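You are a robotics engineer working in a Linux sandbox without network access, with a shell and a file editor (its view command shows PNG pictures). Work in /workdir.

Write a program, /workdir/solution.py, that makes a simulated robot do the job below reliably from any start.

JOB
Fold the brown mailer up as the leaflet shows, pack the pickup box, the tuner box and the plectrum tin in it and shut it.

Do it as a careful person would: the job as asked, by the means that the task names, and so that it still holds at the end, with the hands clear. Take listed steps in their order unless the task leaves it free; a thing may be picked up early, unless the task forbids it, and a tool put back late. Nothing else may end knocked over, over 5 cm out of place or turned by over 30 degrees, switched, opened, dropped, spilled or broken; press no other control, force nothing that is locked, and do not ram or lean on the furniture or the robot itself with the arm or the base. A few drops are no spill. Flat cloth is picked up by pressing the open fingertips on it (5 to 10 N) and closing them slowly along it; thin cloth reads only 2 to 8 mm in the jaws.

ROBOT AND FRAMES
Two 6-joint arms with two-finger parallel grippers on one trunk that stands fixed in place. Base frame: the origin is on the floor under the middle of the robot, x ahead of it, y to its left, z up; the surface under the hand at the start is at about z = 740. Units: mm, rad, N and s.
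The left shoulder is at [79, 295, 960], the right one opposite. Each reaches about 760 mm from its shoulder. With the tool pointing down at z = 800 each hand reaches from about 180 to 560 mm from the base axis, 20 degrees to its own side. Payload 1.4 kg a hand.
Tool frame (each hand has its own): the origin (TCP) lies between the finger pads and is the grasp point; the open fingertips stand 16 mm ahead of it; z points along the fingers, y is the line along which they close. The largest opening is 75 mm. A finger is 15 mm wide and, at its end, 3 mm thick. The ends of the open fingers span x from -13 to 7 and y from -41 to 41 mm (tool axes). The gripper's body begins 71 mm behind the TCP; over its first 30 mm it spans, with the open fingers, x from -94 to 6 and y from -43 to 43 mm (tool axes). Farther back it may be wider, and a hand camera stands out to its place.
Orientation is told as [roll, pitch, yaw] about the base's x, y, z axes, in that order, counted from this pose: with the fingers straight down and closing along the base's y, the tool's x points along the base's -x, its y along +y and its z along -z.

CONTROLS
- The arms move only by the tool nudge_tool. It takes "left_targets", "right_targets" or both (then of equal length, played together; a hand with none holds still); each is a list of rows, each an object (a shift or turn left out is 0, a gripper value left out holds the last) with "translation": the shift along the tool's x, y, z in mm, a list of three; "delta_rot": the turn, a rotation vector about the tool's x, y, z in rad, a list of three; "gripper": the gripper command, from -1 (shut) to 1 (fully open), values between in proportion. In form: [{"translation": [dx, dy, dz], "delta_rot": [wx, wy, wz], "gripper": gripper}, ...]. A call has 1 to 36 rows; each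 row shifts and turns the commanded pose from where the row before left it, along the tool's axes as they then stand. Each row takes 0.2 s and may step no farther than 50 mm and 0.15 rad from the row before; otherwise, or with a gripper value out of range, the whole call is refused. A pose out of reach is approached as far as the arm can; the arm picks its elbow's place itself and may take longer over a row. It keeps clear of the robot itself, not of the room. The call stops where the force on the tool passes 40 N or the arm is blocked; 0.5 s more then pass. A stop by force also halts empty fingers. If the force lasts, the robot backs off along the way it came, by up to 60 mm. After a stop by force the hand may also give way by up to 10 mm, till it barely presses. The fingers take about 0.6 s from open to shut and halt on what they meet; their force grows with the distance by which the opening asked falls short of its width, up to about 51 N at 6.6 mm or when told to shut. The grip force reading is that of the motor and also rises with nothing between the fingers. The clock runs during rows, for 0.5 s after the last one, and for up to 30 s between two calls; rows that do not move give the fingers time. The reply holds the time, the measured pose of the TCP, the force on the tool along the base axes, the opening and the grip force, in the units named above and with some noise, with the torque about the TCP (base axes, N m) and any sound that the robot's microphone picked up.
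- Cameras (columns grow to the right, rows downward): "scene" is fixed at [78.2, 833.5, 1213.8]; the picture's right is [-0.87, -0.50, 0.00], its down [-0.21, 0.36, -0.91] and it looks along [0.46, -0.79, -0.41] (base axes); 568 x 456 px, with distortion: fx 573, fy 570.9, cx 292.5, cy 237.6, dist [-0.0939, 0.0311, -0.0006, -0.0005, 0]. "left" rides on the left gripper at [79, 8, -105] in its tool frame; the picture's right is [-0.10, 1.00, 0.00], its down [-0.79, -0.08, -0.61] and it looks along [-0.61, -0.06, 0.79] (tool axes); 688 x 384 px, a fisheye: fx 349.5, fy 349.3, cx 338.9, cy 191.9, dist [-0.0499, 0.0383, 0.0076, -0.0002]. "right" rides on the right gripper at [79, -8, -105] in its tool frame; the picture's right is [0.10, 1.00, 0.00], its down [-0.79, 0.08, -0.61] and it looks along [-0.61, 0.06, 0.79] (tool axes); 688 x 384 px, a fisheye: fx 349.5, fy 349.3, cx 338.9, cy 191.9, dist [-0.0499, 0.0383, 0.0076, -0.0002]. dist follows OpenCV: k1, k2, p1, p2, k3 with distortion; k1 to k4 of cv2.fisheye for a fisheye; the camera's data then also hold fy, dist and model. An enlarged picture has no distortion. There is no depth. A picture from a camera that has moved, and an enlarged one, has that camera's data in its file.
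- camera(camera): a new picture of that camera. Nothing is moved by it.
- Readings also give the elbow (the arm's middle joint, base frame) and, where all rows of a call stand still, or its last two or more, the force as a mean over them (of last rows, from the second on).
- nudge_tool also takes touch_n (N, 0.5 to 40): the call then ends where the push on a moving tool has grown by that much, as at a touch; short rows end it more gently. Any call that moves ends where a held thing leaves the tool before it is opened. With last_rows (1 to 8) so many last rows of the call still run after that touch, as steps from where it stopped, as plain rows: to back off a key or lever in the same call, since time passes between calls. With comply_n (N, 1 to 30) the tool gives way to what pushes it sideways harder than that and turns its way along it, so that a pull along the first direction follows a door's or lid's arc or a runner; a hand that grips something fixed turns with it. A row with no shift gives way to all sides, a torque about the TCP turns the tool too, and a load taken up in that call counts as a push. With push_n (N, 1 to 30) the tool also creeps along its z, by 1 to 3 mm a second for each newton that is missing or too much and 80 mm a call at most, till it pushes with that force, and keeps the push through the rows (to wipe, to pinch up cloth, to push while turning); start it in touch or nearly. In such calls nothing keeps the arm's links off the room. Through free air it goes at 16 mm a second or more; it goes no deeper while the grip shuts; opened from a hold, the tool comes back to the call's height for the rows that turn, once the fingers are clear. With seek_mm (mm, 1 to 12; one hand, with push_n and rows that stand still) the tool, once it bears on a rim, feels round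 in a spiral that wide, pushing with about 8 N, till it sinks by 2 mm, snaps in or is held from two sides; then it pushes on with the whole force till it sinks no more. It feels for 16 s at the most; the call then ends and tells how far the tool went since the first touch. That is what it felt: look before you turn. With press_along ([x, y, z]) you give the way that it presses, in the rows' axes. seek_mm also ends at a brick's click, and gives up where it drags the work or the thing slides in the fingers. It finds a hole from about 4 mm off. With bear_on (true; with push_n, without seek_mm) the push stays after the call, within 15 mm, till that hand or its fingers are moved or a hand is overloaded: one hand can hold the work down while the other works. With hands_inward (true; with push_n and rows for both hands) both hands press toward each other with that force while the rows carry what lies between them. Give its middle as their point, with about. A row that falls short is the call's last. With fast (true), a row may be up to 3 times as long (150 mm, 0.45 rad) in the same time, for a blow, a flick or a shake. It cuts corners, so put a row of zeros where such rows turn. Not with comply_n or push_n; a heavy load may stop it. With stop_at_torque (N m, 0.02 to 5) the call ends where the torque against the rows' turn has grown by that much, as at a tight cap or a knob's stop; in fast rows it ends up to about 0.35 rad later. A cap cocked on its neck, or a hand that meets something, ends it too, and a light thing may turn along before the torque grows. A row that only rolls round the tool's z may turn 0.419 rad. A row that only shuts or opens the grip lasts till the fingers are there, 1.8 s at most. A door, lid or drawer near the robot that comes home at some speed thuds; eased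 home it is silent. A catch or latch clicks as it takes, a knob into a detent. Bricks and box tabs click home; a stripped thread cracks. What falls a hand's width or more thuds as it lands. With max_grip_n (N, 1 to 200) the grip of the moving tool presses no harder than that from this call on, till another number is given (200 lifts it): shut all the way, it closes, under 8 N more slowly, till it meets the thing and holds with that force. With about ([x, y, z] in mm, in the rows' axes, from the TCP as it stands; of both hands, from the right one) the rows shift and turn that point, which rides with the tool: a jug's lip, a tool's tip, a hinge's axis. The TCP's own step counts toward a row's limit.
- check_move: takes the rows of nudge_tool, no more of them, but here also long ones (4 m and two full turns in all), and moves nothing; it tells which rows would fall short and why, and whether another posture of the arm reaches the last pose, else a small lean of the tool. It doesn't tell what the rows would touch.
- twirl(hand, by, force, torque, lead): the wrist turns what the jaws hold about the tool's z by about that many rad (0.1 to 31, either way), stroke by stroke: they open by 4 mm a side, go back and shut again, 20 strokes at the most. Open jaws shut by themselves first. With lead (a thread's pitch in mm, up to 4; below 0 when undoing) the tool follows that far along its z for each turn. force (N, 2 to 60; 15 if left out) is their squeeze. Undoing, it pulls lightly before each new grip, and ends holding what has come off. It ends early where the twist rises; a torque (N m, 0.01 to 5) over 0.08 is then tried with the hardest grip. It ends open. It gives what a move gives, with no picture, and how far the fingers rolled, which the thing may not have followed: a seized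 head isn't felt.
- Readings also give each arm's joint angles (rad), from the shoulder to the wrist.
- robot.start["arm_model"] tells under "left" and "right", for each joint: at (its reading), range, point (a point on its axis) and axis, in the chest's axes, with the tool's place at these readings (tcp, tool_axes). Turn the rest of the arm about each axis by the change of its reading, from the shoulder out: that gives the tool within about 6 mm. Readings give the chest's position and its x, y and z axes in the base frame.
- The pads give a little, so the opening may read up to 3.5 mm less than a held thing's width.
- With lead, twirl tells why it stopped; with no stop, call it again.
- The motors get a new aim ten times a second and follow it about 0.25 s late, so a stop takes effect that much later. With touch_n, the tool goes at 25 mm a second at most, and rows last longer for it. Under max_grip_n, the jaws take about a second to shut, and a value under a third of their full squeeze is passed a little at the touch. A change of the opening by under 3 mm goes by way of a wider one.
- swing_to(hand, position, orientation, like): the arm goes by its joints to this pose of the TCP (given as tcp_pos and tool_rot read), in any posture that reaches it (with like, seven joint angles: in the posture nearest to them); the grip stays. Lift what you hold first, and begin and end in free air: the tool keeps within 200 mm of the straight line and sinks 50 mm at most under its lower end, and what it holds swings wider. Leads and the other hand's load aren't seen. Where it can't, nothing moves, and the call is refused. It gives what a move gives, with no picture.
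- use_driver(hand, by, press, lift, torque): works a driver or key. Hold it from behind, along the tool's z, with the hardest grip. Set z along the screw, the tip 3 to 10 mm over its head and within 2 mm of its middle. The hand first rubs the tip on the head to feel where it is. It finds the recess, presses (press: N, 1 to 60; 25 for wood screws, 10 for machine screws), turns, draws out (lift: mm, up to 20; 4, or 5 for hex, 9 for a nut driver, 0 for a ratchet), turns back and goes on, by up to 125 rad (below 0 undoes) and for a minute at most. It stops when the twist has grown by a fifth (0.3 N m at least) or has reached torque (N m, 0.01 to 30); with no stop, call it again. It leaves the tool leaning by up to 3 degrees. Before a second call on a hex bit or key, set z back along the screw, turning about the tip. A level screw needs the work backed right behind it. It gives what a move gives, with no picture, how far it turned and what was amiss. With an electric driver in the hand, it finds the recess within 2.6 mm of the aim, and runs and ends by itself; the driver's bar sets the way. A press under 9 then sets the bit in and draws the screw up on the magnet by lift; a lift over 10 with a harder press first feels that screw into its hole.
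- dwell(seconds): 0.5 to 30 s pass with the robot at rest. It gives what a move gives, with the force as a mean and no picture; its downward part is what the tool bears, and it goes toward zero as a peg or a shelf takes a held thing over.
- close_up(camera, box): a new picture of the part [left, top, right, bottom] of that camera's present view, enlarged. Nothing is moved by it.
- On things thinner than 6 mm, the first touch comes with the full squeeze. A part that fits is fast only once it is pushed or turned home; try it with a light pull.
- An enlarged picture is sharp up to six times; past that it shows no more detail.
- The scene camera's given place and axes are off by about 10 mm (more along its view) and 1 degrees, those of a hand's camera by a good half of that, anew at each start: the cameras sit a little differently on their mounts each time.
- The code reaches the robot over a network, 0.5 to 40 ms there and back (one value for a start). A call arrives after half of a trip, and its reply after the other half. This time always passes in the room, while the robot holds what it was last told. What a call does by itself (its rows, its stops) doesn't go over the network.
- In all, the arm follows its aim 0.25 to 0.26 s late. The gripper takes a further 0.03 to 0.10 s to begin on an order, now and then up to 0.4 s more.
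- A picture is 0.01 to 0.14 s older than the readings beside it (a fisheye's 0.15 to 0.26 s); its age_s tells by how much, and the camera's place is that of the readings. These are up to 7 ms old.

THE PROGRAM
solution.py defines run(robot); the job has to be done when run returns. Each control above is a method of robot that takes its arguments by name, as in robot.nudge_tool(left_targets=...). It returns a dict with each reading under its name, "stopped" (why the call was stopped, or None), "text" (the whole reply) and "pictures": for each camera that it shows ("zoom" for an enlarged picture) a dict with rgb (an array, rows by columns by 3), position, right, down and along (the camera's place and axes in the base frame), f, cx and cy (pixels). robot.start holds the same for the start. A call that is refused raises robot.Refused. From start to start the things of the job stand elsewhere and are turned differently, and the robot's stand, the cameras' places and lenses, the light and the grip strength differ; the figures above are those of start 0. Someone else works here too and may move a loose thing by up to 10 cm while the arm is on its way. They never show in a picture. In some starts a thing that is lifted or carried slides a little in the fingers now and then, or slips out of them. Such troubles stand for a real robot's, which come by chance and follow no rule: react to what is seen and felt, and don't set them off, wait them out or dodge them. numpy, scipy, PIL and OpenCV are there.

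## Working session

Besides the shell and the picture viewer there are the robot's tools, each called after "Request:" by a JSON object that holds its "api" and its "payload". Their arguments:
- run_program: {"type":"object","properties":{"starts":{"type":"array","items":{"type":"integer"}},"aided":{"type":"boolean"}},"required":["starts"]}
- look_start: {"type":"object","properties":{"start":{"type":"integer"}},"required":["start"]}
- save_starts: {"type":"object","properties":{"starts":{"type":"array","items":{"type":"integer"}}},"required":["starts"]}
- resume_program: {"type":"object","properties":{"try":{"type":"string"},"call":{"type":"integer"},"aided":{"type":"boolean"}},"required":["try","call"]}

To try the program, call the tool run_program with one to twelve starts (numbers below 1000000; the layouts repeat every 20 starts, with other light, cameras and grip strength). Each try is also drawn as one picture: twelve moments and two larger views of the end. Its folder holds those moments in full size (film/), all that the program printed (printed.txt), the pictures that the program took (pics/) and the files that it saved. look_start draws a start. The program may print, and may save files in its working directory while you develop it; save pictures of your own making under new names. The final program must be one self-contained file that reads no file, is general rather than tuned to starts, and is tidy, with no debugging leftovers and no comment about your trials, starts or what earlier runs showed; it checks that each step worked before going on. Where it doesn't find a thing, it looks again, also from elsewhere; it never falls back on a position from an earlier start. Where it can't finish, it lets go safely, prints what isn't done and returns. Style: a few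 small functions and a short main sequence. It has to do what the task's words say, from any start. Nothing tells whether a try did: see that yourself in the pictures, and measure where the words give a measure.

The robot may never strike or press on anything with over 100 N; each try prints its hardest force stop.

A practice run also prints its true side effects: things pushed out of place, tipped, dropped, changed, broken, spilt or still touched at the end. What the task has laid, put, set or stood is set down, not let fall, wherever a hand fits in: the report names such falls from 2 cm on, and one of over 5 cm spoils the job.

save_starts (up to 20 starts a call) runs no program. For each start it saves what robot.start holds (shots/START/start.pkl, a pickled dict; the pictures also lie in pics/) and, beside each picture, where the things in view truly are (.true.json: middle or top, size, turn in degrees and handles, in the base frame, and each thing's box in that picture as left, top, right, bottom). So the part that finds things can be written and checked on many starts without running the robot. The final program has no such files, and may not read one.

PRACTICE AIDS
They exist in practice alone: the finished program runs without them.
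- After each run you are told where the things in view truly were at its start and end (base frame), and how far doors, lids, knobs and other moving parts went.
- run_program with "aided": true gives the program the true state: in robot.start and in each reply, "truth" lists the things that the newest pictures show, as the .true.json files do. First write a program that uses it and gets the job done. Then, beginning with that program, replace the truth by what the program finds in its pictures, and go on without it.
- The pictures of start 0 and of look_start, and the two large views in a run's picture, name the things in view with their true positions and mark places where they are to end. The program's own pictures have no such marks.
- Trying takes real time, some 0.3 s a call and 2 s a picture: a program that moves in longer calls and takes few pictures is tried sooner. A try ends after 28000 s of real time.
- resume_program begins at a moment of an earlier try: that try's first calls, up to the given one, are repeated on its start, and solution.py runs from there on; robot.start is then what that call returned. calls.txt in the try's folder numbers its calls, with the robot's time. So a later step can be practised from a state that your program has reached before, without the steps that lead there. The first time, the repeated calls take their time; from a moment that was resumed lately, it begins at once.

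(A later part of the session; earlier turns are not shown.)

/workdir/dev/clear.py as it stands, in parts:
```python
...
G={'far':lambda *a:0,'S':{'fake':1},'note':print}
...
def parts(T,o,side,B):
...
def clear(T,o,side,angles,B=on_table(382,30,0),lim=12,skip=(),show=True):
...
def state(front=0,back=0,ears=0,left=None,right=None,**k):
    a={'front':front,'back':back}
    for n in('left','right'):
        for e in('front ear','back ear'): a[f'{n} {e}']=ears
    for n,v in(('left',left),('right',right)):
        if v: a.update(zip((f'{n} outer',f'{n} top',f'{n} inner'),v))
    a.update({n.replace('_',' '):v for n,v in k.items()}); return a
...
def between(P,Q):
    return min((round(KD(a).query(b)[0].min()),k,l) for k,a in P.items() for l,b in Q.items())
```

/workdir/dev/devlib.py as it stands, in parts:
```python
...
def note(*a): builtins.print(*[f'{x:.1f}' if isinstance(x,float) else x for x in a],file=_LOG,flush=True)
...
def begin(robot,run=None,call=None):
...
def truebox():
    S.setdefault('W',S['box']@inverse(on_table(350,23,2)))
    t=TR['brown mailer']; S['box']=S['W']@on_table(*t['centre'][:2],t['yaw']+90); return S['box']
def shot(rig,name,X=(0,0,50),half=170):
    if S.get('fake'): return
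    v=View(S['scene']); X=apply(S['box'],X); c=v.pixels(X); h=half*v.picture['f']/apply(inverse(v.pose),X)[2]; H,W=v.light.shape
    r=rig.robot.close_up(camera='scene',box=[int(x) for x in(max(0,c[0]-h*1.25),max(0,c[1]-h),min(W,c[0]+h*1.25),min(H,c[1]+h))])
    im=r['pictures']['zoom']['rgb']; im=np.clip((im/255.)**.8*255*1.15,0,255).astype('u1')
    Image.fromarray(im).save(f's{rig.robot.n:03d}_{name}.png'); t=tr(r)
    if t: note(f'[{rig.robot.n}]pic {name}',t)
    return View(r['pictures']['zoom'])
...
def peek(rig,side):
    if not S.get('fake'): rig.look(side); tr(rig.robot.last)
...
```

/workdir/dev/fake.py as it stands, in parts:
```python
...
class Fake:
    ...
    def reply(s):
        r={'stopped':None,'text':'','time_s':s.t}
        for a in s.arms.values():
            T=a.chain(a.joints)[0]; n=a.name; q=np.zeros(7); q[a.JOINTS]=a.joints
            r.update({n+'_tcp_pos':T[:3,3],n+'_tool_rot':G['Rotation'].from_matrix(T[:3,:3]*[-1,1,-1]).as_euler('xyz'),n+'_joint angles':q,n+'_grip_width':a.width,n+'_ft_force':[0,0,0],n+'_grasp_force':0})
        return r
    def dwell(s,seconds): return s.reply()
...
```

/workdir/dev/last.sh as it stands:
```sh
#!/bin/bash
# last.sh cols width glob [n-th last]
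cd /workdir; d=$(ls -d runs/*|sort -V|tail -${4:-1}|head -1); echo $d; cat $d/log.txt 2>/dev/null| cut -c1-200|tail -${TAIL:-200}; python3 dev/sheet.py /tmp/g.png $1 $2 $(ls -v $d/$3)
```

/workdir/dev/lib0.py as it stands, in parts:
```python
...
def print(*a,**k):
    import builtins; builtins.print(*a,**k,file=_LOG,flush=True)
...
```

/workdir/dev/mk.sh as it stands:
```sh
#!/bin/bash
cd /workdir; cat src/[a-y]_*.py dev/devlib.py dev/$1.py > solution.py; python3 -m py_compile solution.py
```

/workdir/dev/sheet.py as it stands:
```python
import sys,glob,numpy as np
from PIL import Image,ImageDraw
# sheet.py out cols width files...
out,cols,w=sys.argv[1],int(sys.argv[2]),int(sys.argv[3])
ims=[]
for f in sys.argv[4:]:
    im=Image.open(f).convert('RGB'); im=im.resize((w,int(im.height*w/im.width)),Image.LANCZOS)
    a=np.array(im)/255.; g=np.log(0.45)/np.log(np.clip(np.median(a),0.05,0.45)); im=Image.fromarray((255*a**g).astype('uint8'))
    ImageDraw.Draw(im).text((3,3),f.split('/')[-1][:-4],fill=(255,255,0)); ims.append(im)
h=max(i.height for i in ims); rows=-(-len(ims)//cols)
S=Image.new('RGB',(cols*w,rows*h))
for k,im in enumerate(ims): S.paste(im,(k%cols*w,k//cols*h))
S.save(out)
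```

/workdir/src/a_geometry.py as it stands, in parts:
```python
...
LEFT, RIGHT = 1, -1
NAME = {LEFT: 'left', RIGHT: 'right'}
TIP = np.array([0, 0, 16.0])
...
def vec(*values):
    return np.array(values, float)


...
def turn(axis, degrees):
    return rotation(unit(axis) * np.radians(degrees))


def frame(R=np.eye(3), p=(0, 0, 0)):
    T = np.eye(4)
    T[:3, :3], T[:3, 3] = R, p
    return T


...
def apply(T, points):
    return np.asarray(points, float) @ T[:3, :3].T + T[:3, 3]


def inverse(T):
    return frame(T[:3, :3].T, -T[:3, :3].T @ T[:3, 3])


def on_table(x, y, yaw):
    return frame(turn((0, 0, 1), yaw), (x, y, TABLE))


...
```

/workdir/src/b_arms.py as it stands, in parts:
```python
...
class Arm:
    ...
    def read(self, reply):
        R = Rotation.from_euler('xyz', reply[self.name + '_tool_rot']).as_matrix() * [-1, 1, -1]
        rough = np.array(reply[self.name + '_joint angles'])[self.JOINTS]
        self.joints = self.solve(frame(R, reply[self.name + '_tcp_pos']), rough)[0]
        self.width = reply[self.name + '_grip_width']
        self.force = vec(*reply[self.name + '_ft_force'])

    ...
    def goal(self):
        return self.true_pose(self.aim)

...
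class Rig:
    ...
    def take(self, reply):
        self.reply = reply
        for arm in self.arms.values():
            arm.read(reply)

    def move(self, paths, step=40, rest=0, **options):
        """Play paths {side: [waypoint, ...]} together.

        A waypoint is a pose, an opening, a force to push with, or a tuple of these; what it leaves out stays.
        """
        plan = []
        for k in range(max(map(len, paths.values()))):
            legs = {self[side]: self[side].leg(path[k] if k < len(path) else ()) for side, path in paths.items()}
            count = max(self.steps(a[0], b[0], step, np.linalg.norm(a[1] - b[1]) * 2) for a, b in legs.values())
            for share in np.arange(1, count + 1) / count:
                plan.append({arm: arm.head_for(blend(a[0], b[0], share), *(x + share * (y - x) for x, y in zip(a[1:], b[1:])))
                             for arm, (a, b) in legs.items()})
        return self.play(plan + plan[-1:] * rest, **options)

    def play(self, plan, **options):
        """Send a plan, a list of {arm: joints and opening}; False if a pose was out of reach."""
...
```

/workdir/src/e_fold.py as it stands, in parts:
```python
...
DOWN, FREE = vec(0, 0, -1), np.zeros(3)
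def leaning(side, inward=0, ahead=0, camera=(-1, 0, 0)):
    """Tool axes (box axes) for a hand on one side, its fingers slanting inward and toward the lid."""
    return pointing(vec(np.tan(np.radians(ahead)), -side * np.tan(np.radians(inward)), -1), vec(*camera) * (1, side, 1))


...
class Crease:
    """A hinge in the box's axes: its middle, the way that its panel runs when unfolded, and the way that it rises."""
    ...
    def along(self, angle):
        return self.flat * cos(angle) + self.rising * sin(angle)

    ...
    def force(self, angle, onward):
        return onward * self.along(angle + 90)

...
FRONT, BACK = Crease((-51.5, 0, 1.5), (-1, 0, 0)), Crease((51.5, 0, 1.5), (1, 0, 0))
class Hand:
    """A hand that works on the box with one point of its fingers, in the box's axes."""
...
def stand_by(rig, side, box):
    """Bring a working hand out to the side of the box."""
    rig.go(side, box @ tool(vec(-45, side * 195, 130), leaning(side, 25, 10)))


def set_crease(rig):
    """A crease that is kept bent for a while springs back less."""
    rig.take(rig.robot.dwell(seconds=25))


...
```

Request:
{"api": "resume_program", "payload": {"try": "056_start4", "call": 171, "aided": true}}

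```text
start 4: the program ran to its end; ended at 569 s after 52 calls; force stops 0; side effects: none; picture: runs/058_start4/film.png
truly, at the start (base frame, mm): brown mailer middle [350.0, 23.0, 741.0], turned -88.0 degrees; pickup box middle [485.0, 279.0, 749.0], turned 94.0 degrees; brown mailer inside top [354.0, 23.0, 743.0], turned -88.0 degrees; tuner box middle [460.0, -209.0, 748.0], turned -97.0 degrees; plectrum tin middle [578.0, -170.0, 748.0], turned 2.0 degrees; brown mailer right inner wall middle [355.0, -173.0, 741.0], turned to -0.0 degrees (shut 90.0, open 0.0); brown mailer right wall top middle [354.0, -137.0, 741.0], turned to -0.0 degrees (shut 90.0, open 0.0); brown mailer right outer wall middle [353.0, -99.0, 741.0], turned to -0.0 degrees (shut 90.0, open 0.0); red plug middle [383.0, -325.0, 747.0], turned -90.0 degrees; brown mailer right front ear middle [269.0, -87.0, 741.0], turned to -0.0 degrees (shut 90.0, open 0.0); brown mailer right back ear middle [437.0, -82.0, 741.0], turned to 0.0 degrees (shut 90.0, open 0.0); brown mailer left front ear middle [263.0, 128.0, 741.0], turned to -0.0 degrees (shut 90.0, open 0.0); red patch lead middle [284.0, -355.0, 743.0]; brown mailer front wall middle [265.0, 21.0, 741.0], turned to 0.0 degrees (shut 90.0, open 0.0); red plug middle [383.0, -385.0, 747.0], turned -90.0 degrees; brown mailer left outer wall middle [346.0, 146.0, 741.0], turned to -0.0 degrees (shut 90.0, open 0.0)
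truly, at the end (base frame, mm): brown mailer middle [386.0, 47.0, 741.0], turned -88.0 degrees; pickup box middle [485.0, 279.0, 749.0], turned 94.0 degrees; brown mailer inside top [390.0, 48.0, 743.0], turned -88.0 degrees; tuner box middle [460.0, -209.0, 748.0], turned -97.0 degrees; plectrum tin middle [578.0, -170.0, 748.0], turned 2.0 degrees; brown mailer left wall top middle [383.0, 133.0, 810.0], turned to 88.6 degrees (shut 90.0, open 0.0); brown mailer right wall top middle [389.0, -38.0, 810.0], turned to 85.8 degrees (shut 90.0, open 0.0); brown mailer left lid wing middle [447.0, 152.0, 858.0], turned to 0.3 degrees (shut 90.0, open 0.0); brown mailer right lid wing middle [450.0, -52.0, 859.0], turned to 11.1 degrees (shut 90.0, open 0.0); brown mailer left front ear middle [354.0, 131.0, 774.0], turned to 89.5 degrees (shut 90.0, open 0.0); brown mailer left outer wall middle [382.0, 136.0, 776.0], turned to 89.6 degrees (shut 90.0, open 0.0); brown mailer right outer wall middle [389.0, -41.0, 776.0], turned to 89.6 degrees (shut 90.0, open 0.0); brown mailer left inner wall middle [383.0, 129.0, 777.0], turned to 90.8 degrees (shut 90.0, open 0.0); brown mailer right inner wall middle [389.0, -34.0, 777.0], turned to 93.6 degrees (shut 90.0, open 0.0); brown mailer left back ear middle [415.0, 134.0, 777.0], turned to 89.4 degrees (shut 90.0, open 0.0); brown mailer right back ear middle [422.0, -36.0, 777.0], turned to 89.4 degrees (shut 90.0, open 0.0)
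truly, parts that move: brown mailer right inner wall turns from 90 (shut) to 0 (open) degrees: -0 at the start, -0 to 111 on the way, 93.6 at the end; brown mailer right wall top turns from 90 (shut) to 0 (open) degrees: -0 at the start, -0 to 86.5 on the way, 85.8 at the end; brown mailer right outer wall turns from 90 (shut) to 0 (open) degrees: -0 at the start, -0 to 90.4 on the way, 89.6 at the end; brown mailer right front ear turns from 90 (shut) to 0 (open) degrees: -0 at the start, -0 to 90 on the way, 89.5 at the end; brown mailer right back ear turns from 90 (shut) to 0 (open) degrees: 0 at the start, 0 to 90.1 on the way, 89.4 at the end; brown mailer left front ear turns from 90 (shut) to 0 (open) degrees: -0 at the start, -0 to 90.8 on the way, 89.5 at the end; brown mailer front wall turns from 90 (shut) to 0 (open) degrees: 0 at the start, 0 to 90.6 on the way, 90.2 at the end; brown mailer left outer wall turns from 90 (shut) to 0 (open) degrees: -0 at the start, -0 to 90.4 on the way, 89.6 at the end
```

```bash
cd /workdir; dev/last.sh 4 350 's*.png'
```

```text
runs/058_start4
resumed 171
[173]top r:-8,-84,45 e-3,1,-9 F1,-0,-2 w16 bm@387,48,742,2,1 rwt=71
[174]squeeze r:-9,-85,45 e-4,-1,-8 F1,1,-2 w9 bm@387,48,743,2,1 rwt=69 riw=111
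   squeezed [ 90.1  69.  111. ] tab 81.5 3.0 N 36.1 w 8.6 walls 90.3 82.1
[175]x r:-8,-85,46 e-2,0,-7 F-3,-9,1 w11 bm@388,49,743,2,1 rwt=79 riw=101
   lean-12 [ 90.4  78.9 101.4] tab 81.5 1.8 N 50.9 w 11.2 walls 90.1 82.1
[176]x r:-7,-83,54 e-2,3,-0 F-3,-8,6 w13 heard: click bm@389,49,747,3,3 rwt=84 riw=96 low=4
   lean-18 [90.4 84.2 96.2] tab 81.5 1.2 N 57.8 w 12.9 walls 90.1 82.1
[177]x r:-6,-83,56 e-1,3,2 F-4,-9,6 w15 bm@389,49,748,3,4 rwt=86 riw=94
   lean-24 [90.4 86.5 93.9] tab 81.5 0.9 N 58.0 w 15.1 walls 90.2 82.3
[178] r:-8,-85,49 e-3,1,-5 F-1,-2,-0 w30 bm@389,49,742,3,0 rwt=84 low=1
   open [90.1 84.4 94.9] tab 80.2 1.2 N 0.1 w 30.2 walls 89.7 82.4
[179] r:-9,-84,90 e-1,1,-5 F-0,0,0 w0 bm@389,49,742,2,0
[180]pressed r:-11,-81,71 e-3,2,0 F-2,-1,14 w0 bm@389,49,741,2,0 rwt=86
   pressed [89.6 86.  93.4] tab 80.3 1.0 N 42.4 w 0.0 walls 89.5 82.5
[181]off r:-22,-86,103 e-2,-2,-6 F-0,-1,-0 w0 bm@389,49,742,2,0
   off [89.6 86.  93.4] tab 80.3 1.0 N 42.2 w 0.0 walls 89.6 82.6
[185] l:-57,48,39 e-3,7,-5 F-1,1,-1 w36 bm@389,49,741,2,0
[186] l:-60,84,107 e-4,3,-8 F-2,-1,-1 w36 bm@388,49,741,2,0
[189]grip r:-54,-39,42 e-3,1,-2 F-0,0,2 w2 bm@387,49,742,1,0
[190]hold r:-60,-43,36 e-8,-3,-8 F0,-1,21 w2 bm@387,49,741,1,0
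[192] l:-31,234,21 e-3,7,3 F-1,-1,2 w24 bm@387,49,742,2,0
[195]in l:-34,218,13 e-5,-3,4 F0,4,2 w24 
[196]pried l:-33,172,94 e-5,-1,2 F2,1,-1 w24 liw=15 lwt=41 low=12
[197]let l:-35,236,15 e-7,9,1 F-0,-1,0 w24 liw=-1 lwt=14 low=-0
[198] l:-34,192,54 e-6,11,-7 F1,2,-1 w24 liw=6 lwt=28 low=7
[199]pinch l:-34,195,53 e-8,7,-1 F-3,-0,0 w2 bm@387,49,741,2,0 liw=9 lwt=32
[200]carried l:-32,134,107 e-6,12,-2 F-1,3,1 w2 bm@387,49,742,1,0 liw=11 lwt=40 low=43
[201]released l:-30,127,148 e-4,5,-5 F-1,0,-0 w30 liw=0
[202]under l:-32,195,23 e-6,10,-3 F2,1,-1 w0 lwt=17 low=16
[203]s60 l:-29,130,47 e-3,8,-4 F3,3,-1 w0 bm@387,48,742,1,0 low=49
[204]s90 l:-30,95,56 e-4,3,-5 F2,2,-0 w0 low=84
[206]rolled l:-6,82,36 e-1,-0,-5 F0,-1,0 w19 bm@387,48,741,1,0 liw=80 low=89 lwt=86 lbe=89
   [207] left the tool
[208]top l:-9,84,48 e-4,-0,-6 F-1,-1,-2 w16 bm@386,49,742,2,0 lwt=69 liw=98 lfe=89
[209]squeeze l:-9,86,48 e-4,1,-5 F1,-1,-3 w9 liw=111
   squeezed [ 90.   69.1 111. ] tab 81.6 3.0 N 36.6 w 8.8 walls 90.5 82.9
[210]x l:-8,84,51 e-3,-1,-3 F0,6,1 w10 bm@386,48,743,2,1 lwt=76 liw=104
   lean-12 [ 90.4  76.2 104.1] tab 81.6 2.1 N 58.3 w 10.3 walls 90.5 82.9
[211]x l:-7,83,54 e-2,-2,0 F-2,6,4 w12 heard: click bm@387,48,745,1,2 lwt=84 liw=96
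   lean-18 [90.4 84.1 96.3] tab 81.5 1.2 N 58.0 w 12.4 walls 90.6 82.9
[212]x l:-6,83,57 e-1,-3,3 F-3,8,7 w15 bm@388,47,746,1,3 lwt=90 liw=90
   lean-24 [90.4 90.4 90.1] tab 81.6 0.4 N 58.0 w 14.7 walls 90.6 82.9
[213] l:-4,82,58 e0,-4,4 F-1,0,1 w30 bm@386,48,742,2,1 lwt=89
   open [90.1 88.6 90.8] tab 80.3 0.7 N 0.1 w 29.5 walls 90.6 82.9
[214] l:-10,83,93 e-2,-1,-2 F-0,0,-0 w0 bm@386,48,742,2,0
[215]pressed l:-11,82,74 e-3,-1,3 F-1,1,11 w0 bm@385,48,741,2,0
   pressed [89.6 88.6 90.8] tab 80.3 0.7 N 44.9 w 0.0 walls 90.2 82.9
[216]off l:-21,84,108 e-1,-0,-2 F1,-0,-0 w0 
   off [89.6 88.6 90.8] tab 80.3 0.7 N 44.2 w 0.0 walls 90.2 82.9
[218] l:-46,194,129 e-1,-1,-1 F-2,-1,-0 w0 bm@385,48,742,2,0
[219] r:-53,-42,42 e-3,-1,-2 F-2,-1,-0 w2 bm@386,48,742,2,0
[220] r:-58,-47,37 e-5,-5,-6 F-1,-0,-0 w36 bm@386,48,741,2,0
[221] r:-60,-86,108 e-6,-5,-7 F0,0,-1 w36 bm@386,47,741,2,0
```

View /tmp/g.png

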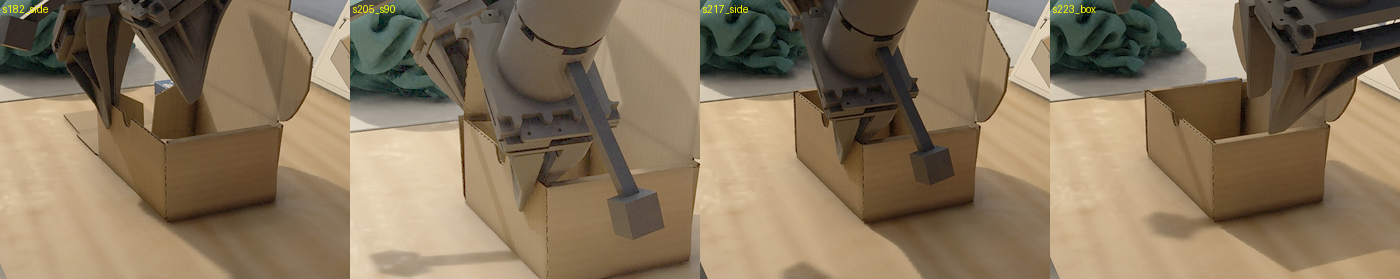

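```bash
cd /workdir
cat > src/g_lid.py <<'E'


# ---------------------------------------------------------------- the lid

LEAN = 84
LID = Crease(BACK.at(LEAN, 67.8, behind=0), (1, 0, 0))


def lid_hand(rig, side, box):
    """A hand that comes at the lid's edge from the side, one finger in front of the lid and one behind."""
    return Hand(rig, side, box, turn((0, 1, 0), 90 - LEAN) @ leaning(side, 45, 0, (0, -1, 0)))


def hold_lid(rig, side, box):
    hand = lid_hand(rig, side, box)
    way = [hand.at(LID.at(LEAN, 120, side * 145, 0)), hand.at(LID.at(LEAN, 46, side * 68, 0))]
    hand.go((*way[0], 60), way[1], step=30)
    hand.go(20, 0, rest=2, tag='lid held')


def crease_flap(rig, side, box):
    """Bend the flap forward, so that it stays about half way."""
    flap = Crease(LID.at(LEAN, 99.6, side * 15, 0), LID.along(LEAN), LID.along(LEAN + 90))
    hand = Hand(rig, side, box, leaning(side, 25, 8, (0, 1, 0)))
    hand.go((*hand.at(flap.at(0, 85, side * 60, 22)), 0), hand.at(flap.at(0, 85, 0, 22)), hand.at(flap.at(0, 46, 0, 18)), step=30, tag='behind')
    peek(rig, side)
    for angle in (10, 35, 60, 80, 98):
        hand.go(hand.at(flap.at(angle, 46, 0, 4), flap.force(angle, 1.5)), step=10, tag=f'f{angle}')
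    hand.go(hand.at(flap.at(70, 46, 0, 4)), hand.at(flap.at(40, 60, 0, 20)), hand.at(flap.at(40, 60, side * 100, 20)), step=20, tag='off')


def wing_grip(rig, side, box, angle, opening, force=0, behind=3, reach=38):
    """The waypoint with the front fingertip on a wing's outer face."""
    wing, hand = Crease(LID.at(LEAN, 50, side * 77.1, 0), (0, side, 0), LID.along(LEAN + 90)), lid_hand(rig, side, box)
    hand.point = vec(-2, np.sign(-hand.R[0, 1]) * opening / 2, 16)
    return *hand.at(wing.at(angle, reach, 0, behind), wing.force(angle, force)), opening


def fold_wing(rig, side, box):
    """Push a wing round with one finger, then squeeze it toward the lid with both."""
    rig.go(side, wing_grip(rig, side, box, 0, 40, behind=22, reach=85), wing_grip(rig, side, box, 0, 40, behind=20), step=30, tag='behind')
    peek(rig, side)
    for angle, opening in ((10, 40), (40, 45), (70, 55), (100, 52), (120, 42), (140, 31), (152, 23), (163, 16)):
        rig.go(side, wing_grip(rig, side, box, angle, opening, 1.2 * (angle < 130), 6 if angle < 60 else 2), step=10, rest=2 * (angle > 130), tag=f'w{angle}')
        if angle > 130: note('   N', rig.reply[NAME[side] + '_grasp_force'])


def leave_wings(rig, box):
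    rig.move({side: [wing_grip(rig, side, box, angle, opening) for angle, opening in ((140, 33), (110, 50), (80, 55))]
              + [wing_grip(rig, side, box, 80, 55, behind=60)] for side in NAME}, step=15, tag='off')


def shut_lid(rig, side, box):
    """Lead the flap into the box with a fingertip, while the other hand backs the box, and press the lid down."""
    stop = Hand(rig, -side, box, leaning(-side, 45, -12), (4, 0, 16))
    way = [stop.at((75, -side * 160, 110)), stop.at((75, -side * 120, 25)), stop.at((66, -side * 25, 10))]
    stop.go((*way[0], 0), *way[1:], stop.at((55, -side * 25, 10)), step=25, tag='stop')
    hand = Hand(rig, side, box, None)

    def at(lid, angle, reach, ahead, force=0, behind=3.5):
        flap = Crease(LID.at(lid, 99.6, behind=0), LID.along(lid), LID.along(lid + 90))
        return hand.at(flap.at(angle, reach, -side * 10, behind), flap.force(angle, force), leaning(side, 20, ahead, (0, 1, 0)))

    hand.go((*at(LEAN, 45, 55, 5, behind=35), 0), step=30)
    peek(rig, side)
    for stage in ((92, 52, 42, 5, 1), (105, 70, 40, 10, 1.5), (120, 90, 38, 20, 2), (132, 104, 36, 30, 2), (145, 110, 33, 38, 2.5), (158, 106, 28, 42, 2)):
        hand.go(at(*stage), step=8, tag=f's{stage[0]}')
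        if stage[0] in (120, 145, 158): shot(rig, 'lid', (0, 0, 90), 110)
    hand.go(at(158, 100, 20, 42, behind=25), step=10, tag='off')
    hand.R = leaning(side, 20, 10, (0, 1, 0))
    hand.go(hand.at((-50, 0, 140)), hand.at((-25, 0, 130)), step=20, tag='over'); shot(rig, 'over', (0, 0, 90), 110)
    hand.go(hand.at((-32, 0, 100)), hand.at((-36, 0, 72), 3 * DOWN), step=8, tag='pressed'); shot(rig, 'pressed', (0, 0, 90), 110)
    hand.go(hand.at((-36, 0, 150)), step=15, tag='off')
    stop.go(*way[::-1], step=25)
E
cat > dev/e23.py <<'E'
@guarded
def run(robot):
    rig=begin(robot,'058_start4',222); B=truebox(); s=RIGHT
    hold_lid(rig,-s,B); crease_flap(rig,s,B); B=truebox()
    fold_wing(rig,s,B); shot(rig,'wing',(30,0,120),130)
    rig.go(-s,40,rig[-s].goal@frame(p=(0,0,-95)),step=25)
    fold_wing(rig,-s,B); set_crease(rig); leave_wings(rig,B); shot(rig,'wings',(30,0,120),130)
    for h in NAME: stand_by(rig,h,B)
    B=truebox(); shut_lid(rig,s,B)
    for h in NAME: stand_by(rig,h,B)
    rig.take(rig.robot.dwell(seconds=10)); shot(rig,'end',(0,0,60),110)
E
dev/mk.sh e23 && python3 dev/fake.py 058_start4 222
cat >> dev/clear.py <<'E'
class DryRig:
    """prints clearances along the waypoints; set .A (angles) before each call"""
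    def __init__(s,B,A,lim=10): s.B,s.A,s.lim=B,A,lim; s.o={1:0,-1:0}; s.T={}; s.reply={'left_grasp_force':0,'right_grasp_force':0}
    def go(s,side,*path,tag='',**k): s.move({side:path},tag=tag)
    def move(s,paths,tag='',**k):
        for side,path in paths.items():
            for w in path:
                T=None
                for p in w if isinstance(w,tuple) else (w,):
                    if np.ndim(p)==2: T=inverse(s.B)@p
                    elif np.ndim(p)==0: s.o[side]=p
                if T is None: continue
                s.T[side]=T; A=s.A(tag) if callable(s.A) else s.A
                o=between(*[parts(s.T[h],s.o[h],h,s.B)[0] for h in (1,-1)]) if len(s.T)>1 else (99,)
                print(NAME[side][0],tag,apply(T,TIP).round(),clear(T,s.o[side],side,A,s.B,s.lim),o if o[0]<40 else '')
G['peek']=G['shot']=G['note']=G['ang']=lambda *a:0
E
cat > /tmp/c1.py <<'E'
import sys; sys.path.insert(0,'/workdir/dev')
from clear import *
B=on_table(386,47,2); L=(90,90,90); base=dict(front=90,back=84,ears=90,left=L,right=L)
r=DryRig(B,state(**base)); hold_lid(r,LEFT,B)
r.A=lambda t: state(**base,flap=int(t[1:]) if t[0]=='f' else 47*(t=='off')); crease_flap(r,RIGHT,B)
r.A=lambda t: state(**base,flap=47,right_wing=int(t[1:]) if t[0]=='w' else 0); fold_wing(r,RIGHT,B)
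r.T={}
be={92:52,105:70,120:90,132:104,145:110,158:106}
r.A=lambda t: state(**base,right_wing=92,left_wing=92,**(dict(lid=int(t[1:])-84,flap=be[int(t[1:])]) if t[1:].isdigit() else dict(flap=47) if t in('','stop') else dict(lid=74,flap=100))); shut_lid(r,RIGHT,B)
E
python3 /tmp/c1.py
```

```text
[225]behind r:92,-15,212 e-0,-0,-0 F0,0,0 w2     FAR 2 right [ 482.2   31.4 1004.6] 8.8 [ 0.7  0.9  0.5  1.3  1.3 -1. ]
[233]behind r:156,-68,151 e-0,-0,0 F0,0,0 w40     FAR 28 right [ 495.9 -118.5  866.9] 188.0 [ 0.1  1.1  1.7 -1.5  0.1 -2. ]
[234]w10 r:129,-66,158 e-2,2,-0 F0,0,0 w40     FAR 14 right [471.9 -72.7 869.3] 183.5 [ 0.2  1.1  1.7 -1.5  0.1 -2. ]
[235]w40 r:108,-59,163 e-2,3,-0 F0,0,0 w45     FAR 15 right [455.2 -67.7 871. ] 186.2 [ 0.3  1.   1.8 -1.5  0.1 -2. ]
[236]w70 r:95,-41,164 e-2,3,0 F0,0,0 w55     FAR 15 right [444.5 -49.9 872.1] 184.4 [ 0.3  1.   1.8 -1.5  0.1 -2. ]
[237]w100 r:90,-24,162 e-1,2,0 F0,0,0 w52     FAR 15 right [439.7 -30.5 872.5] 180.9 [ 0.3  1.1  1.8 -1.5  0.1 -2. ]
[238]w120 r:90,-13,161 e2,1,0 F0,0,0 w42     FAR 15 right [438.2 -17.9 872.7] 178.3 [ 0.4  1.1  1.8 -1.5  0.1 -2. ]
[239]w140 r:91,-4,158 e-0,-0,0 F0,0,0 w31     FAR 15 right [440.4  -7.3 872.4] 175.4 [ 0.4  1.1  1.7 -1.5  0.1 -2. ]
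[240]w152 r:93,0,156 e-0,-0,0 F0,0,0 w23     FAR 14 right [442.6  -2.4 872.2] 173.8 [ 0.4  1.1  1.7 -1.5  0.1 -2. ]
[241]w163 r:97,3,155 e-0,-0,0 F0,0,0 w16     FAR 14 right [445.5   0.8 871.8] 172.4 [ 0.4  1.2  1.6 -1.5  0.1 -2. ]
[254]off l:64,141,120 e-0,-0,0 F0,0,0 w55 r:111,-9    FAR 40 right [ 454.  -100.4  871.3] 194.1 [ 0.2  1.   1.9 -1.5  0.1 -2. ]
   FAR 40 right [ 454.  -100.4  871.3] 194.1 [ 0.2    FAR 23 right [ 342.4 -152.8  884.3] 435.1 [ 0.3  0.3  2.5 -1.5  0.1 -2. ]
[257]stop l:59,25,10 e-0,-0,-0 F0,0,0 w2     FAR 6 right [444.   56.6 987.7] 9.3 [ 0.8  0.9  0.5  1.4  1.4 -0.9]
dry run done [268]off r:-36,-0,150 e-0,-0,0
l  [ 71. 145. 188.]  
l  [ 63.  68. 115.]  
r behind [100. -75. 250.]  
r behind [100. -15. 250.]  MISS84 
r behind [ 92. -15. 212.] fin/flap=4 tip/flap=5 
r f10 [ 70. -15. 214.] tip/flap=0 fin/flap=2 
r f35 [ 50. -15. 210.] tip/flap=0 fin/flap=4 
r f60 [ 34. -15. 198.] tip/flap=0 fin/flap=10 
r f80 [ 26. -15. 185.] tip/flap=0 
r f98 [ 23. -15. 170.] tip/flap=1 
r off [ 29. -15. 192.] tip/flap=0 fin/flap=0 
r off [ 52. -15. 229.]  
r off [  52. -115.  229.]  
r behind [ 106. -161.  116.]  
r behind [ 104. -114.  116.] fin/right wing=8 
r w10 [  83. -114.  118.] tip/right wing=0 fin/right wing=0 
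r w40 [  67. -109.  120.] tip/right wing=0 fin/right wing=5 
r w70 [ 56. -91. 121.] tip/right wing=0 fin/right wing=8 
r w100 [ 52. -71. 121.] tip/right wing=0 
r w120 [ 51. -58. 121.] tip/right wing=0 tip/lid=7 fin/lid=7 fin/right wing=7 
r w140 [ 54. -48. 121.] tip/right wing=0 fin/lid=4 tip/lid=4 fin/right wing=4 
r w152 [ 56. -43. 121.] tip/right wing=0 tip/lid=2 fin/lid=2 fin/right wing=2 fin/flap=10 
r w163 [ 59. -40. 121.] tip/right wing=0 tip/lid=1 fin/lid=1 fin/right wing=2 fin/flap=8 
l stop [ 79. 160. 110.]  
l stop [ 79. 120.  25.]  
l stop [70. 25. 10.] fin/table=16 
l stop [59. 25. 10.] tip/back=1 fin/back=2 body/lid=3 fin/lid=4 tip/floor=7 body/left wing=7 body/back=7 fin/left back ear=9 body/left back ear=9 fin/left wing=10 fin/table=16 
r  [ 62.  10. 233.]  MISS11 
r s92 [ 23.  10. 196.] tip/flap=0 
r s105 [ -7.  10. 172.] tip/flap=0 
r s120 [-26.  10. 139.] tip/flap=0 
r s132 [-31.  10. 115.] tip/flap=0 
r s145 [-35.  10.  95.] tip/flap=0 
r s158 [-40.  10.  79.] tip/flap=0 
r off [-62.  10.  92.]  
r over [-50.  -0. 140.]  
r over [-25.  -0. 130.]  
r pressed [-32.   0. 100.] tip/lid=0 tip/flap=0 
r pressed [-36.  -0.  72.] tip/flap=0 fin/lid=0 fin/flap=0 tip/lid=7 
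r off [-36.  -0. 150.]  
l  [70. 25. 10.] fin/table=16 
l  [ 79. 120.  25.]  
l  [ 79. 160. 110.]  
```

```bash
cd /workdir && python3 - <<'E'
s=open('src/g_lid.py').read()
s=s.replace("leaning(side, 25, 8, (0, 1, 0)))\n    hand.go((*hand.at(flap.at(0, 85, side * 60, 22)), 0), hand.at(flap.at(0, 85, 0, 22)), hand.at(flap.at(0, 46, 0, 18)), step=30, tag='behind')",
"leaning(side, 45, 5, (0, 1, 0)))\n    hand.go((*hand.at(flap.at(0, 44, side * 150, 22)), 0), hand.at(flap.at(0, 44, 0, 18)), step=30, tag='behind')")
s=s.replace("hand.at(flap.at(40, 60, 0, 20)), hand.at(flap.at(40, 60, side * 100, 20)), step=20","hand.at(flap.at(40, 46, 0, 12)), hand.at(flap.at(40, 46, side * 150, 12)), step=20")
s=s.replace("leaning(side, 20, ahead, (0, 1, 0)))","leaning(side, 32, ahead, (0, 1, 0)))").replace("hand.go((*at(LEAN, 45, 55, 5, behind=35), 0), step=30)","hand.go((*hand.at((45, side * 150, 215), R=leaning(side, 40, 5, (0, 1, 0))), 0), at(LEAN, 45, 45, 8, behind=18), step=30)")
open('src/g_lid.py','w').write(s)
E
sed -i 's/crease_flap(rig,s,B); B=truebox()/crease_flap(rig,s,B); stand_by(rig,s,B); B=truebox()/' dev/e23.py; dev/mk.sh e23 && python3 dev/fake.py 058_start4 222; python3 /tmp/c1.py | grep -v " w[0-9]" | head -24
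```

```text
dry run done [267]off r:-36,-0,150 e-0,-0,0
l  [ 71. 145. 188.]  
l  [ 63.  68. 115.]  
r behind [  95. -165.  209.]  
r behind [ 91. -15. 210.] fin/flap=2 tip/flap=6 
r f10 [ 70. -15. 214.] tip/flap=0 fin/flap=2 
r f35 [ 50. -15. 210.] tip/flap=0 fin/flap=0 
r f60 [ 34. -15. 198.] tip/flap=0 fin/flap=6 
r f80 [ 26. -15. 185.] tip/flap=0 
r f98 [ 23. -15. 170.] tip/flap=0 
r off [ 29. -15. 192.] tip/flap=0 fin/flap=0 
r off [ 53. -15. 213.]  
r off [  53. -165.  213.]  
r behind [ 106. -161.  116.]  
r behind [ 104. -114.  116.] fin/right wing=8 
l stop [ 79. 160. 110.]  
l stop [ 79. 120.  25.]  
l stop [70. 25. 10.] fin/table=16 
l stop [59. 25. 10.] tip/back=1 fin/back=2 body/lid=3 fin/lid=4 tip/floor=7 body/left wing=7 body/back=7 fin/left back ear=9 body/left back ear=9 fin/left wing=10 fin/table=16 
r  [  45. -150.  215.]  
r  [ 55.  10. 214.]  
r s92 [ 23.  10. 196.] tip/flap=0 fin/flap=9 
r s105 [ -7.  10. 172.] tip/flap=0 
r s120 [-26.  10. 139.] tip/flap=0 
r s132 [-31.  10. 115.] tip/flap=0 
```

Request:
{"api": "resume_program", "payload": {"try": "058_start4", "call": 222, "aided": true}}

```text
start 4: the program ran to its end; ended at 698 s after 61 calls; force stops 0; side effects: none; picture: runs/059_start4/film.png
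truly, at the start (base frame, mm): brown mailer middle [350.0, 23.0, 741.0], turned -88.0 degrees; pickup box middle [485.0, 279.0, 749.0], turned 94.0 degrees; brown mailer inside top [354.0, 23.0, 743.0], turned -88.0 degrees; tuner box middle [460.0, -209.0, 748.0], turned -97.0 degrees; plectrum tin middle [578.0, -170.0, 748.0], turned 2.0 degrees; brown mailer right inner wall middle [355.0, -173.0, 741.0], turned to -0.0 degrees (shut 90.0, open 0.0); brown mailer right wall top middle [354.0, -137.0, 741.0], turned to -0.0 degrees (shut 90.0, open 0.0); brown mailer right outer wall middle [353.0, -99.0, 741.0], turned to -0.0 degrees (shut 90.0, open 0.0); red plug middle [383.0, -325.0, 747.0], turned -90.0 degrees; brown mailer right front ear middle [269.0, -87.0, 741.0], turned to -0.0 degrees (shut 90.0, open 0.0); brown mailer right back ear middle [437.0, -82.0, 741.0], turned to 0.0 degrees (shut 90.0, open 0.0); brown mailer left front ear middle [263.0, 128.0, 741.0], turned to -0.0 degrees (shut 90.0, open 0.0); red patch lead middle [284.0, -355.0, 743.0]; brown mailer front wall middle [265.0, 21.0, 741.0], turned to 0.0 degrees (shut 90.0, open 0.0); red plug middle [383.0, -385.0, 747.0], turned -90.0 degrees; brown mailer left outer wall middle [346.0, 146.0, 741.0], turned to -0.0 degrees (shut 90.0, open 0.0)
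truly, at the end (base frame, mm): brown mailer middle [358.0, 31.0, 741.0], turned -67.0 degrees; pickup box middle [485.0, 279.0, 749.0], turned 94.0 degrees; brown mailer inside top [362.0, 33.0, 743.0], turned -67.0 degrees; tuner box middle [460.0, -209.0, 748.0], turned -97.0 degrees; plectrum tin middle [578.0, -170.0, 748.0], turned 2.0 degrees; brown mailer right wall top middle [392.0, -47.0, 810.0], turned to 85.7 degrees (shut 90.0, open 0.0); brown mailer right lid wing middle [424.0, -21.0, 861.0], turned to 96.9 degrees (shut 90.0, open 0.0); brown mailer right front ear middle [365.0, -58.0, 774.0], turned to 89.5 degrees (shut 90.0, open 0.0); brown mailer right outer wall middle [393.0, -50.0, 776.0], turned to 89.6 degrees (shut 90.0, open 0.0); brown mailer left wall top middle [324.0, 110.0, 810.0], turned to 88.6 degrees (shut 90.0, open 0.0); brown mailer left lid wing middle [377.0, 150.0, 858.0], turned to 1.3 degrees (shut 90.0, open 0.0); brown mailer right inner wall middle [390.0, -44.0, 777.0], turned to 93.7 degrees (shut 90.0, open 0.0); brown mailer left outer wall middle [323.0, 113.0, 776.0], turned to 89.6 degrees (shut 90.0, open 0.0); brown mailer left inner wall middle [326.0, 106.0, 777.0], turned to 90.8 degrees (shut 90.0, open 0.0); brown mailer left back ear middle [354.0, 122.0, 776.0], turned to 89.4 degrees (shut 90.0, open 0.0); red plug middle [383.0, -325.0, 747.0], turned -90.0 degrees
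truly, parts that move: brown mailer right inner wall turns from 90 (shut) to 0 (open) degrees: -0 at the start, -0 to 111 on the way, 93.7 at the end; brown mailer right wall top turns from 90 (shut) to 0 (open) degrees: -0 at the start, -0 to 86.5 on the way, 85.7 at the end; brown mailer right outer wall turns from 90 (shut) to 0 (open) degrees: -0 at the start, -0 to 90.4 on the way, 89.6 at the end; brown mailer right front ear turns from 90 (shut) to 0 (open) degrees: -0 at the start, -0 to 90 on the way, 89.5 at the end; brown mailer right back ear turns from 90 (shut) to 0 (open) degrees: 0 at the start, 0 to 90.1 on the way, 89.4 at the end; brown mailer left front ear turns from 90 (shut) to 0 (open) degrees: -0 at the start, -0 to 90.8 on the way, 89.4 at the end; brown mailer front wall turns from 90 (shut) to 0 (open) degrees: 0 at the start, 0 to 90.5 on the way, 89.8 at the end; brown mailer left outer wall turns from 90 (shut) to 0 (open) degrees: -0 at the start, -0 to 90.4 on the way, 89.6 at the end
```

```bash
cd /workdir; dev/last.sh 4 350 's*.png'
```

```text
runs/059_start4
resumed 222
[223] l:65,68,117 e2,-0,2 F1,1,1 w60 bm@387,48,741,2,0
[224]lid held l:65,68,117 e2,-0,2 F-0,1,1 w2 bm@388,48,742,2,0
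[225]behind r:93,-24,200 e1,-8,-10 F4,1,2 w0 
[227]f10 r:70,-24,202 e0,-8,-12 F4,-0,1 w0 bm@381,49,742,-1,0 llw=2 tf=9
[228]f35 r:58,-23,201 e8,-8,-9 F6,-0,1 w0 bm@378,50,742,-3,0 tf=15 l=3
[229]f60 r:45,-22,197 e11,-7,-1 F6,1,4 w0 tf=28
[230]f80 r:46,-20,192 e19,-5,8 F4,-1,4 w0 tf=32
[231]f98 r:48,-18,185 e24,-3,14 F2,-2,6 w0 bm@378,50,742,-2,0 tf=36
[232]off r:51,-170,205 e-2,-5,-8 F3,1,1 w0 bm@380,47,742,0,0 l=1 tf=15
[233] r:-51,-199,127 e-6,-4,-3 F2,1,1 w0 bm@381,46,742,1,0
[234]behind r:98,-121,108 e-6,-7,-8 F3,-0,-2 w40 bm@382,46,742,1,0
[236]w10 r:73,-120,109 e-9,-6,-9 F2,1,-1 w40 rlw=20
[237]w40 r:62,-115,111 e-5,-7,-9 F4,-1,-2 w48 bm@381,47,742,0,0 rlw=39
[238]w70 r:54,-99,111 e-2,-8,-9 F1,-1,-0 w55 bm@380,47,742,0,0 rlw=64
[239]w100 r:48,-79,111 e-4,-8,-10 F1,-2,-0 w52 bm@381,47,742,0,0 rlw=94
[240]w120 r:47,-67,112 e-4,-8,-10 F1,-1,0 w42 rlw=112
[241]w140 r:49,-61,111 e-4,-12,-9 F-1,-2,1 w32 bm@382,48,742,0,0 rlw=124
   N 0.8
[242]w152 r:53,-57,110 e-3,-13,-10 F-1,-2,1 w22 bm@381,48,742,0,0 rlw=139
   N 1.0
[243]w163 r:57,-55,109 e-3,-14,-11 F-1,-3,0 w16 bm@381,49,742,1,0 rlw=151
   FAR 1 right [439.7  -1.2 871.8] 2.1 [0.4 0.7 1.7 0.5 0.8 2. ]
   N 0.9
[245] l:74,135,181 e1,-3,-0 F-1,-0,-1 w40 bm@383,54,742,-2,0 rlw=149
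[246]behind l:104,114,112 e1,0,-4 F3,1,-1 w40 bm@383,55,742,-2,0
[248]w10 l:81,113,117 e-2,-1,-1 F3,1,-1 w40 bm@376,49,742,4,0 rlw=153
[249]w40 l:65,108,120 e-2,-0,-0 F2,-0,-0 w45 bm@369,42,742,9,0 rlw=158
[250]w70 l:55,90,121 e-1,-1,0 F1,0,-0 w55 bm@363,35,742,15,0 rlw=163
[251]w100 l:53,69,124 e1,-2,3 F-0,0,0 w52 bm@360,31,741,18,0 rlw=166
[252]w120 l:54,57,123 e3,-2,1 F2,1,-0 w42 bm@360,32,742,17,0
[253]w140 l:54,49,122 e0,1,1 F-1,-0,-1 w31 bm@360,33,741,17,0
   N 0.0
[254]w152 l:56,42,124 e-0,-1,3 F-0,0,-0 w23 bm@361,34,742,16,0 rlw=164
   N 0.0
[255]w163 l:58,40,121 e-1,-0,1 F-2,-0,1 w16 bm@362,37,742,14,1 rlw=162
   N 0.1
[257]off l:64,140,124 e-0,-1,4 F-2,-1,-0 w55 r:59,-146,114 e-5,-4,-5 F-3,1,1 w55 bm@355,44,741,24,0 rlw=97
[261]stop l:56,24,10 e-3,-0,0 F2,0,-1 w0 bm@355,32,741,25,0
[264]s92 r:13,4,181 e-10,-5,-14 F2,1,0 w0 
[265]s105 r:-17,4,155 e-10,-6,-17 F3,1,1 w0 
[266]s120 r:-32,4,126 e-6,-6,-13 F5,1,-0 w0 
[268]s132 r:-33,3,107 e-1,-7,-7 F2,-0,-0 w0 
[269]s145 r:-32,5,99 e3,-5,4 F-0,-0,2 w0 
[271]s158 r:-38,6,82 e2,-3,3 F1,0,-0 w0 
[273]off r:-68,7,85 e-5,-3,-7 F2,1,-2 w0 
[274]over r:-31,-3,123 e-5,-3,-7 F-3,-0,-1 w0 
[276]pressed r:-53,-8,58 e-16,-8,-14 F0,0,0 w0 
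[278]off r:-40,-3,141 e-4,-3,-9 F4,2,0 w0 
[279] l:78,158,111 e-1,-2,1 F-1,-1,-1 w0 bm@358,31,741,23,0
```

View /tmp/g.png

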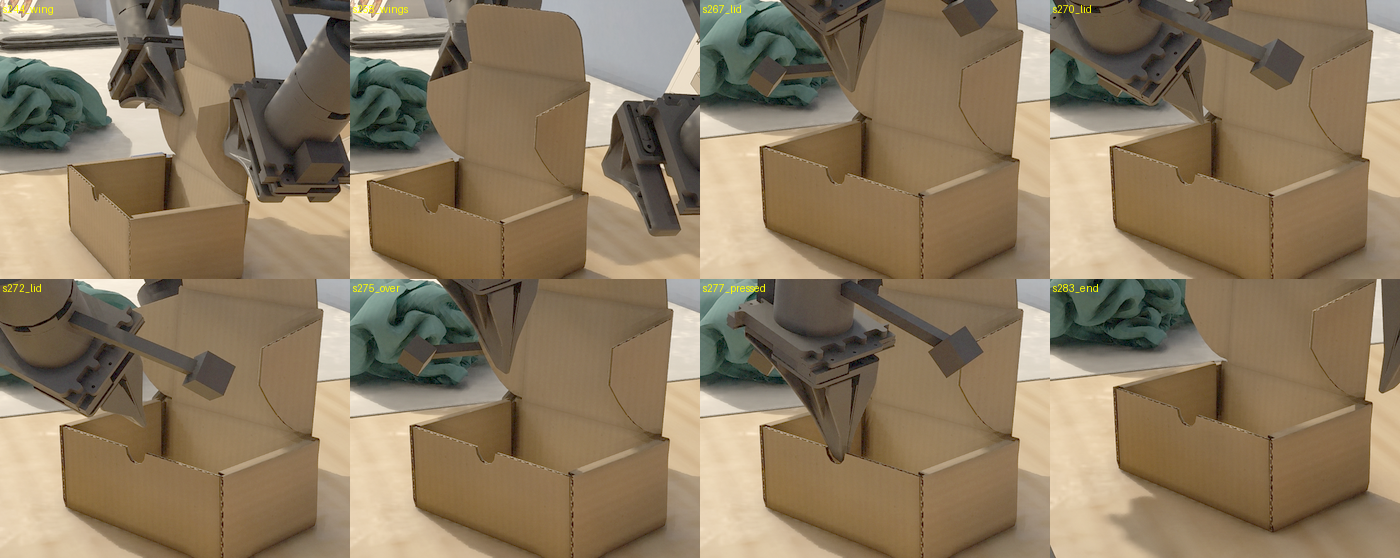

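```bash
cd /workdir
python3 - <<'E'
s=open('src/b_arms.py').read()
s=s.replace("def move(self, paths, step=40, rest=0, **options):","def move(self, paths, step=40, rest=0, free=False, **options):")
s=s.replace("""        return self.play(plan + plan[-1:] * rest, **options)
""","""        done = self.play(plan + plan[-1:] * (rest + free), **options)
        for side in paths if free else ():
            self[side].sent = np.r_[self[side].joints, self[side].opening]
        return done
""")
open('src/b_arms.py','w').write(s)
s=open('src/e_fold.py').read()
s=s.replace("leaning(side, 25, 10)))\n","leaning(side, 25, 10)), free=True)\n")
open('src/e_fold.py','w').write(s)
s=open('src/g_lid.py').read()
s=s.replace("hand.go((*way[0], 60), way[1], step=30)","hand.go((*way[0], 60), way[1], step=30, free=True)")
i=s.index("    hand.go((*hand.at(flap.at(0, 44"); j=s.index("def wing_grip")
s=s[:i]+'''    hand.go((*hand.at(flap.at(0, 52, side * 150, 22)), 0), hand.at(flap.at(0, 52, 0, 18)), step=30, free=True, tag='behind')
    peek(rig, side)
    for angle in (10, 35, 60, 80, 98):
        push = flap.force(angle, 2.2)
        rig.move({side: [hand.at(flap.at(angle, 52, 0, 4), push)], -side: [box[:3, :3] @ (-push * (1, 1, 0))]}, step=10, tag=f'f{angle}')
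    rig.move({side: [hand.at(flap.at(70, 52, 0, 4)), hand.at(flap.at(40, 52, 0, 12)), hand.at(flap.at(40, 52, side * 150, 12))],
              -side: [FREE]}, step=20, tag='off')


'''+s[j:]
s=s.replace("behind=20), step=30, tag='behind')","behind=20), step=30, free=True, tag='behind')")
s=s.replace("(140, 31), (152, 23), (163, 16)):","(140, 31), (160, 17)):")
s=s.replace("""        if angle > 130: note('   N', rig.reply[NAME[side] + '_grasp_force'])
""","""    rig.go(side, (*wing_grip(rig, side, box, 175, 7)[:2], 0), step=5, rest=2, tag='squeezed')
    note('   N', rig.reply[NAME[side] + '_grasp_force'])
""").replace("rest=2 * (angle > 130), ","")
s=s.replace("at(LEAN, 45, 45, 8, behind=18), step=30)","at(LEAN, 45, 45, 8, behind=18), step=30, free=True)")
open('src/g_lid.py','w').write(s)
E
sed -i 's/ set_crease(rig); leave/ leave/; s/B=truebox(); s=RIGHT/B=truebox(); s=RIGHT; stand_by(rig,s,B)/' dev/e23.py; dev/mk.sh e23 && python3 dev/fake.py 058_start4 222
```

```text
dry run done [267]off r:-36,-0,150 e-0,-0,0
```

Request:
{"api": "resume_program", "payload": {"try": "058_start4", "call": 222, "aided": true}}

```text
start 4: the program ran to its end; ended at 675 s after 61 calls; force stops 0; side effects: none; picture: runs/060_start4/film.png
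truly, at the start (base frame, mm): brown mailer middle [350.0, 23.0, 741.0], turned -88.0 degrees; pickup box middle [485.0, 279.0, 749.0], turned 94.0 degrees; brown mailer inside top [354.0, 23.0, 743.0], turned -88.0 degrees; tuner box middle [460.0, -209.0, 748.0], turned -97.0 degrees; plectrum tin middle [578.0, -170.0, 748.0], turned 2.0 degrees; brown mailer right inner wall middle [355.0, -173.0, 741.0], turned to -0.0 degrees (shut 90.0, open 0.0); brown mailer right wall top middle [354.0, -137.0, 741.0], turned to -0.0 degrees (shut 90.0, open 0.0); brown mailer right outer wall middle [353.0, -99.0, 741.0], turned to -0.0 degrees (shut 90.0, open 0.0); red plug middle [383.0, -325.0, 747.0], turned -90.0 degrees; brown mailer right front ear middle [269.0, -87.0, 741.0], turned to -0.0 degrees (shut 90.0, open 0.0); brown mailer right back ear middle [437.0, -82.0, 741.0], turned to 0.0 degrees (shut 90.0, open 0.0); brown mailer left front ear middle [263.0, 128.0, 741.0], turned to -0.0 degrees (shut 90.0, open 0.0); red patch lead middle [284.0, -355.0, 743.0]; brown mailer front wall middle [265.0, 21.0, 741.0], turned to 0.0 degrees (shut 90.0, open 0.0); red plug middle [383.0, -385.0, 747.0], turned -90.0 degrees; brown mailer left outer wall middle [346.0, 146.0, 741.0], turned to -0.0 degrees (shut 90.0, open 0.0)
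truly, at the end (base frame, mm): brown mailer middle [366.0, 39.0, 741.0], turned -67.0 degrees; pickup box middle [485.0, 279.0, 749.0], turned 94.0 degrees; brown mailer inside top [370.0, 41.0, 743.0], turned -67.0 degrees; tuner box middle [460.0, -209.0, 748.0], turned -97.0 degrees; plectrum tin middle [578.0, -170.0, 748.0], turned 2.0 degrees; brown mailer right wall top middle [399.0, -39.0, 810.0], turned to 85.7 degrees (shut 90.0, open 0.0); brown mailer left wall top middle [333.0, 118.0, 810.0], turned to 88.6 degrees (shut 90.0, open 0.0); brown mailer left lid wing middle [379.0, 155.0, 859.0], turned to 14.5 degrees (shut 90.0, open 0.0); brown mailer right lid wing middle [430.0, -11.0, 861.0], turned to 103.3 degrees (shut 90.0, open 0.0); brown mailer right front ear middle [373.0, -50.0, 774.0], turned to 89.5 degrees (shut 90.0, open 0.0); brown mailer right outer wall middle [401.0, -42.0, 776.0], turned to 89.6 degrees (shut 90.0, open 0.0); brown mailer right inner wall middle [398.0, -36.0, 777.0], turned to 93.6 degrees (shut 90.0, open 0.0); brown mailer left outer wall middle [331.0, 121.0, 776.0], turned to 89.6 degrees (shut 90.0, open 0.0); brown mailer left inner wall middle [334.0, 114.0, 777.0], turned to 90.8 degrees (shut 90.0, open 0.0); brown mailer left back ear middle [362.0, 130.0, 776.0], turned to 89.4 degrees (shut 90.0, open 0.0); red plug middle [383.0, -325.0, 747.0], turned -90.0 degrees
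truly, parts that move: brown mailer right inner wall turns from 90 (shut) to 0 (open) degrees: -0 at the start, -0 to 93.6 on the way, 93.6 at the end; brown mailer right wall top turns from 90 (shut) to 0 (open) degrees: -0 at the start, -0 to 85.8 on the way, 85.7 at the end; brown mailer right outer wall turns from 90 (shut) to 0 (open) degrees: -0 at the start, -0 to 89.6 on the way, 89.6 at the end; brown mailer right front ear turns from 90 (shut) to 0 (open) degrees: -0 at the start, -0 to 89.5 on the way, 89.5 at the end; brown mailer right back ear turns from 90 (shut) to 0 (open) degrees: 0 at the start, 0 to 89.4 on the way, 89.4 at the end; brown mailer left front ear turns from 90 (shut) to 0 (open) degrees: -0 at the start, -0 to 89.4 on the way, 89.4 at the end; brown mailer front wall turns from 90 (shut) to 0 (open) degrees: 0 at the start, 0 to 89.9 on the way, 89.9 at the end; brown mailer left outer wall turns from 90 (shut) to 0 (open) degrees: -0 at the start, -0 to 89.6 on the way, 89.6 at the end
```

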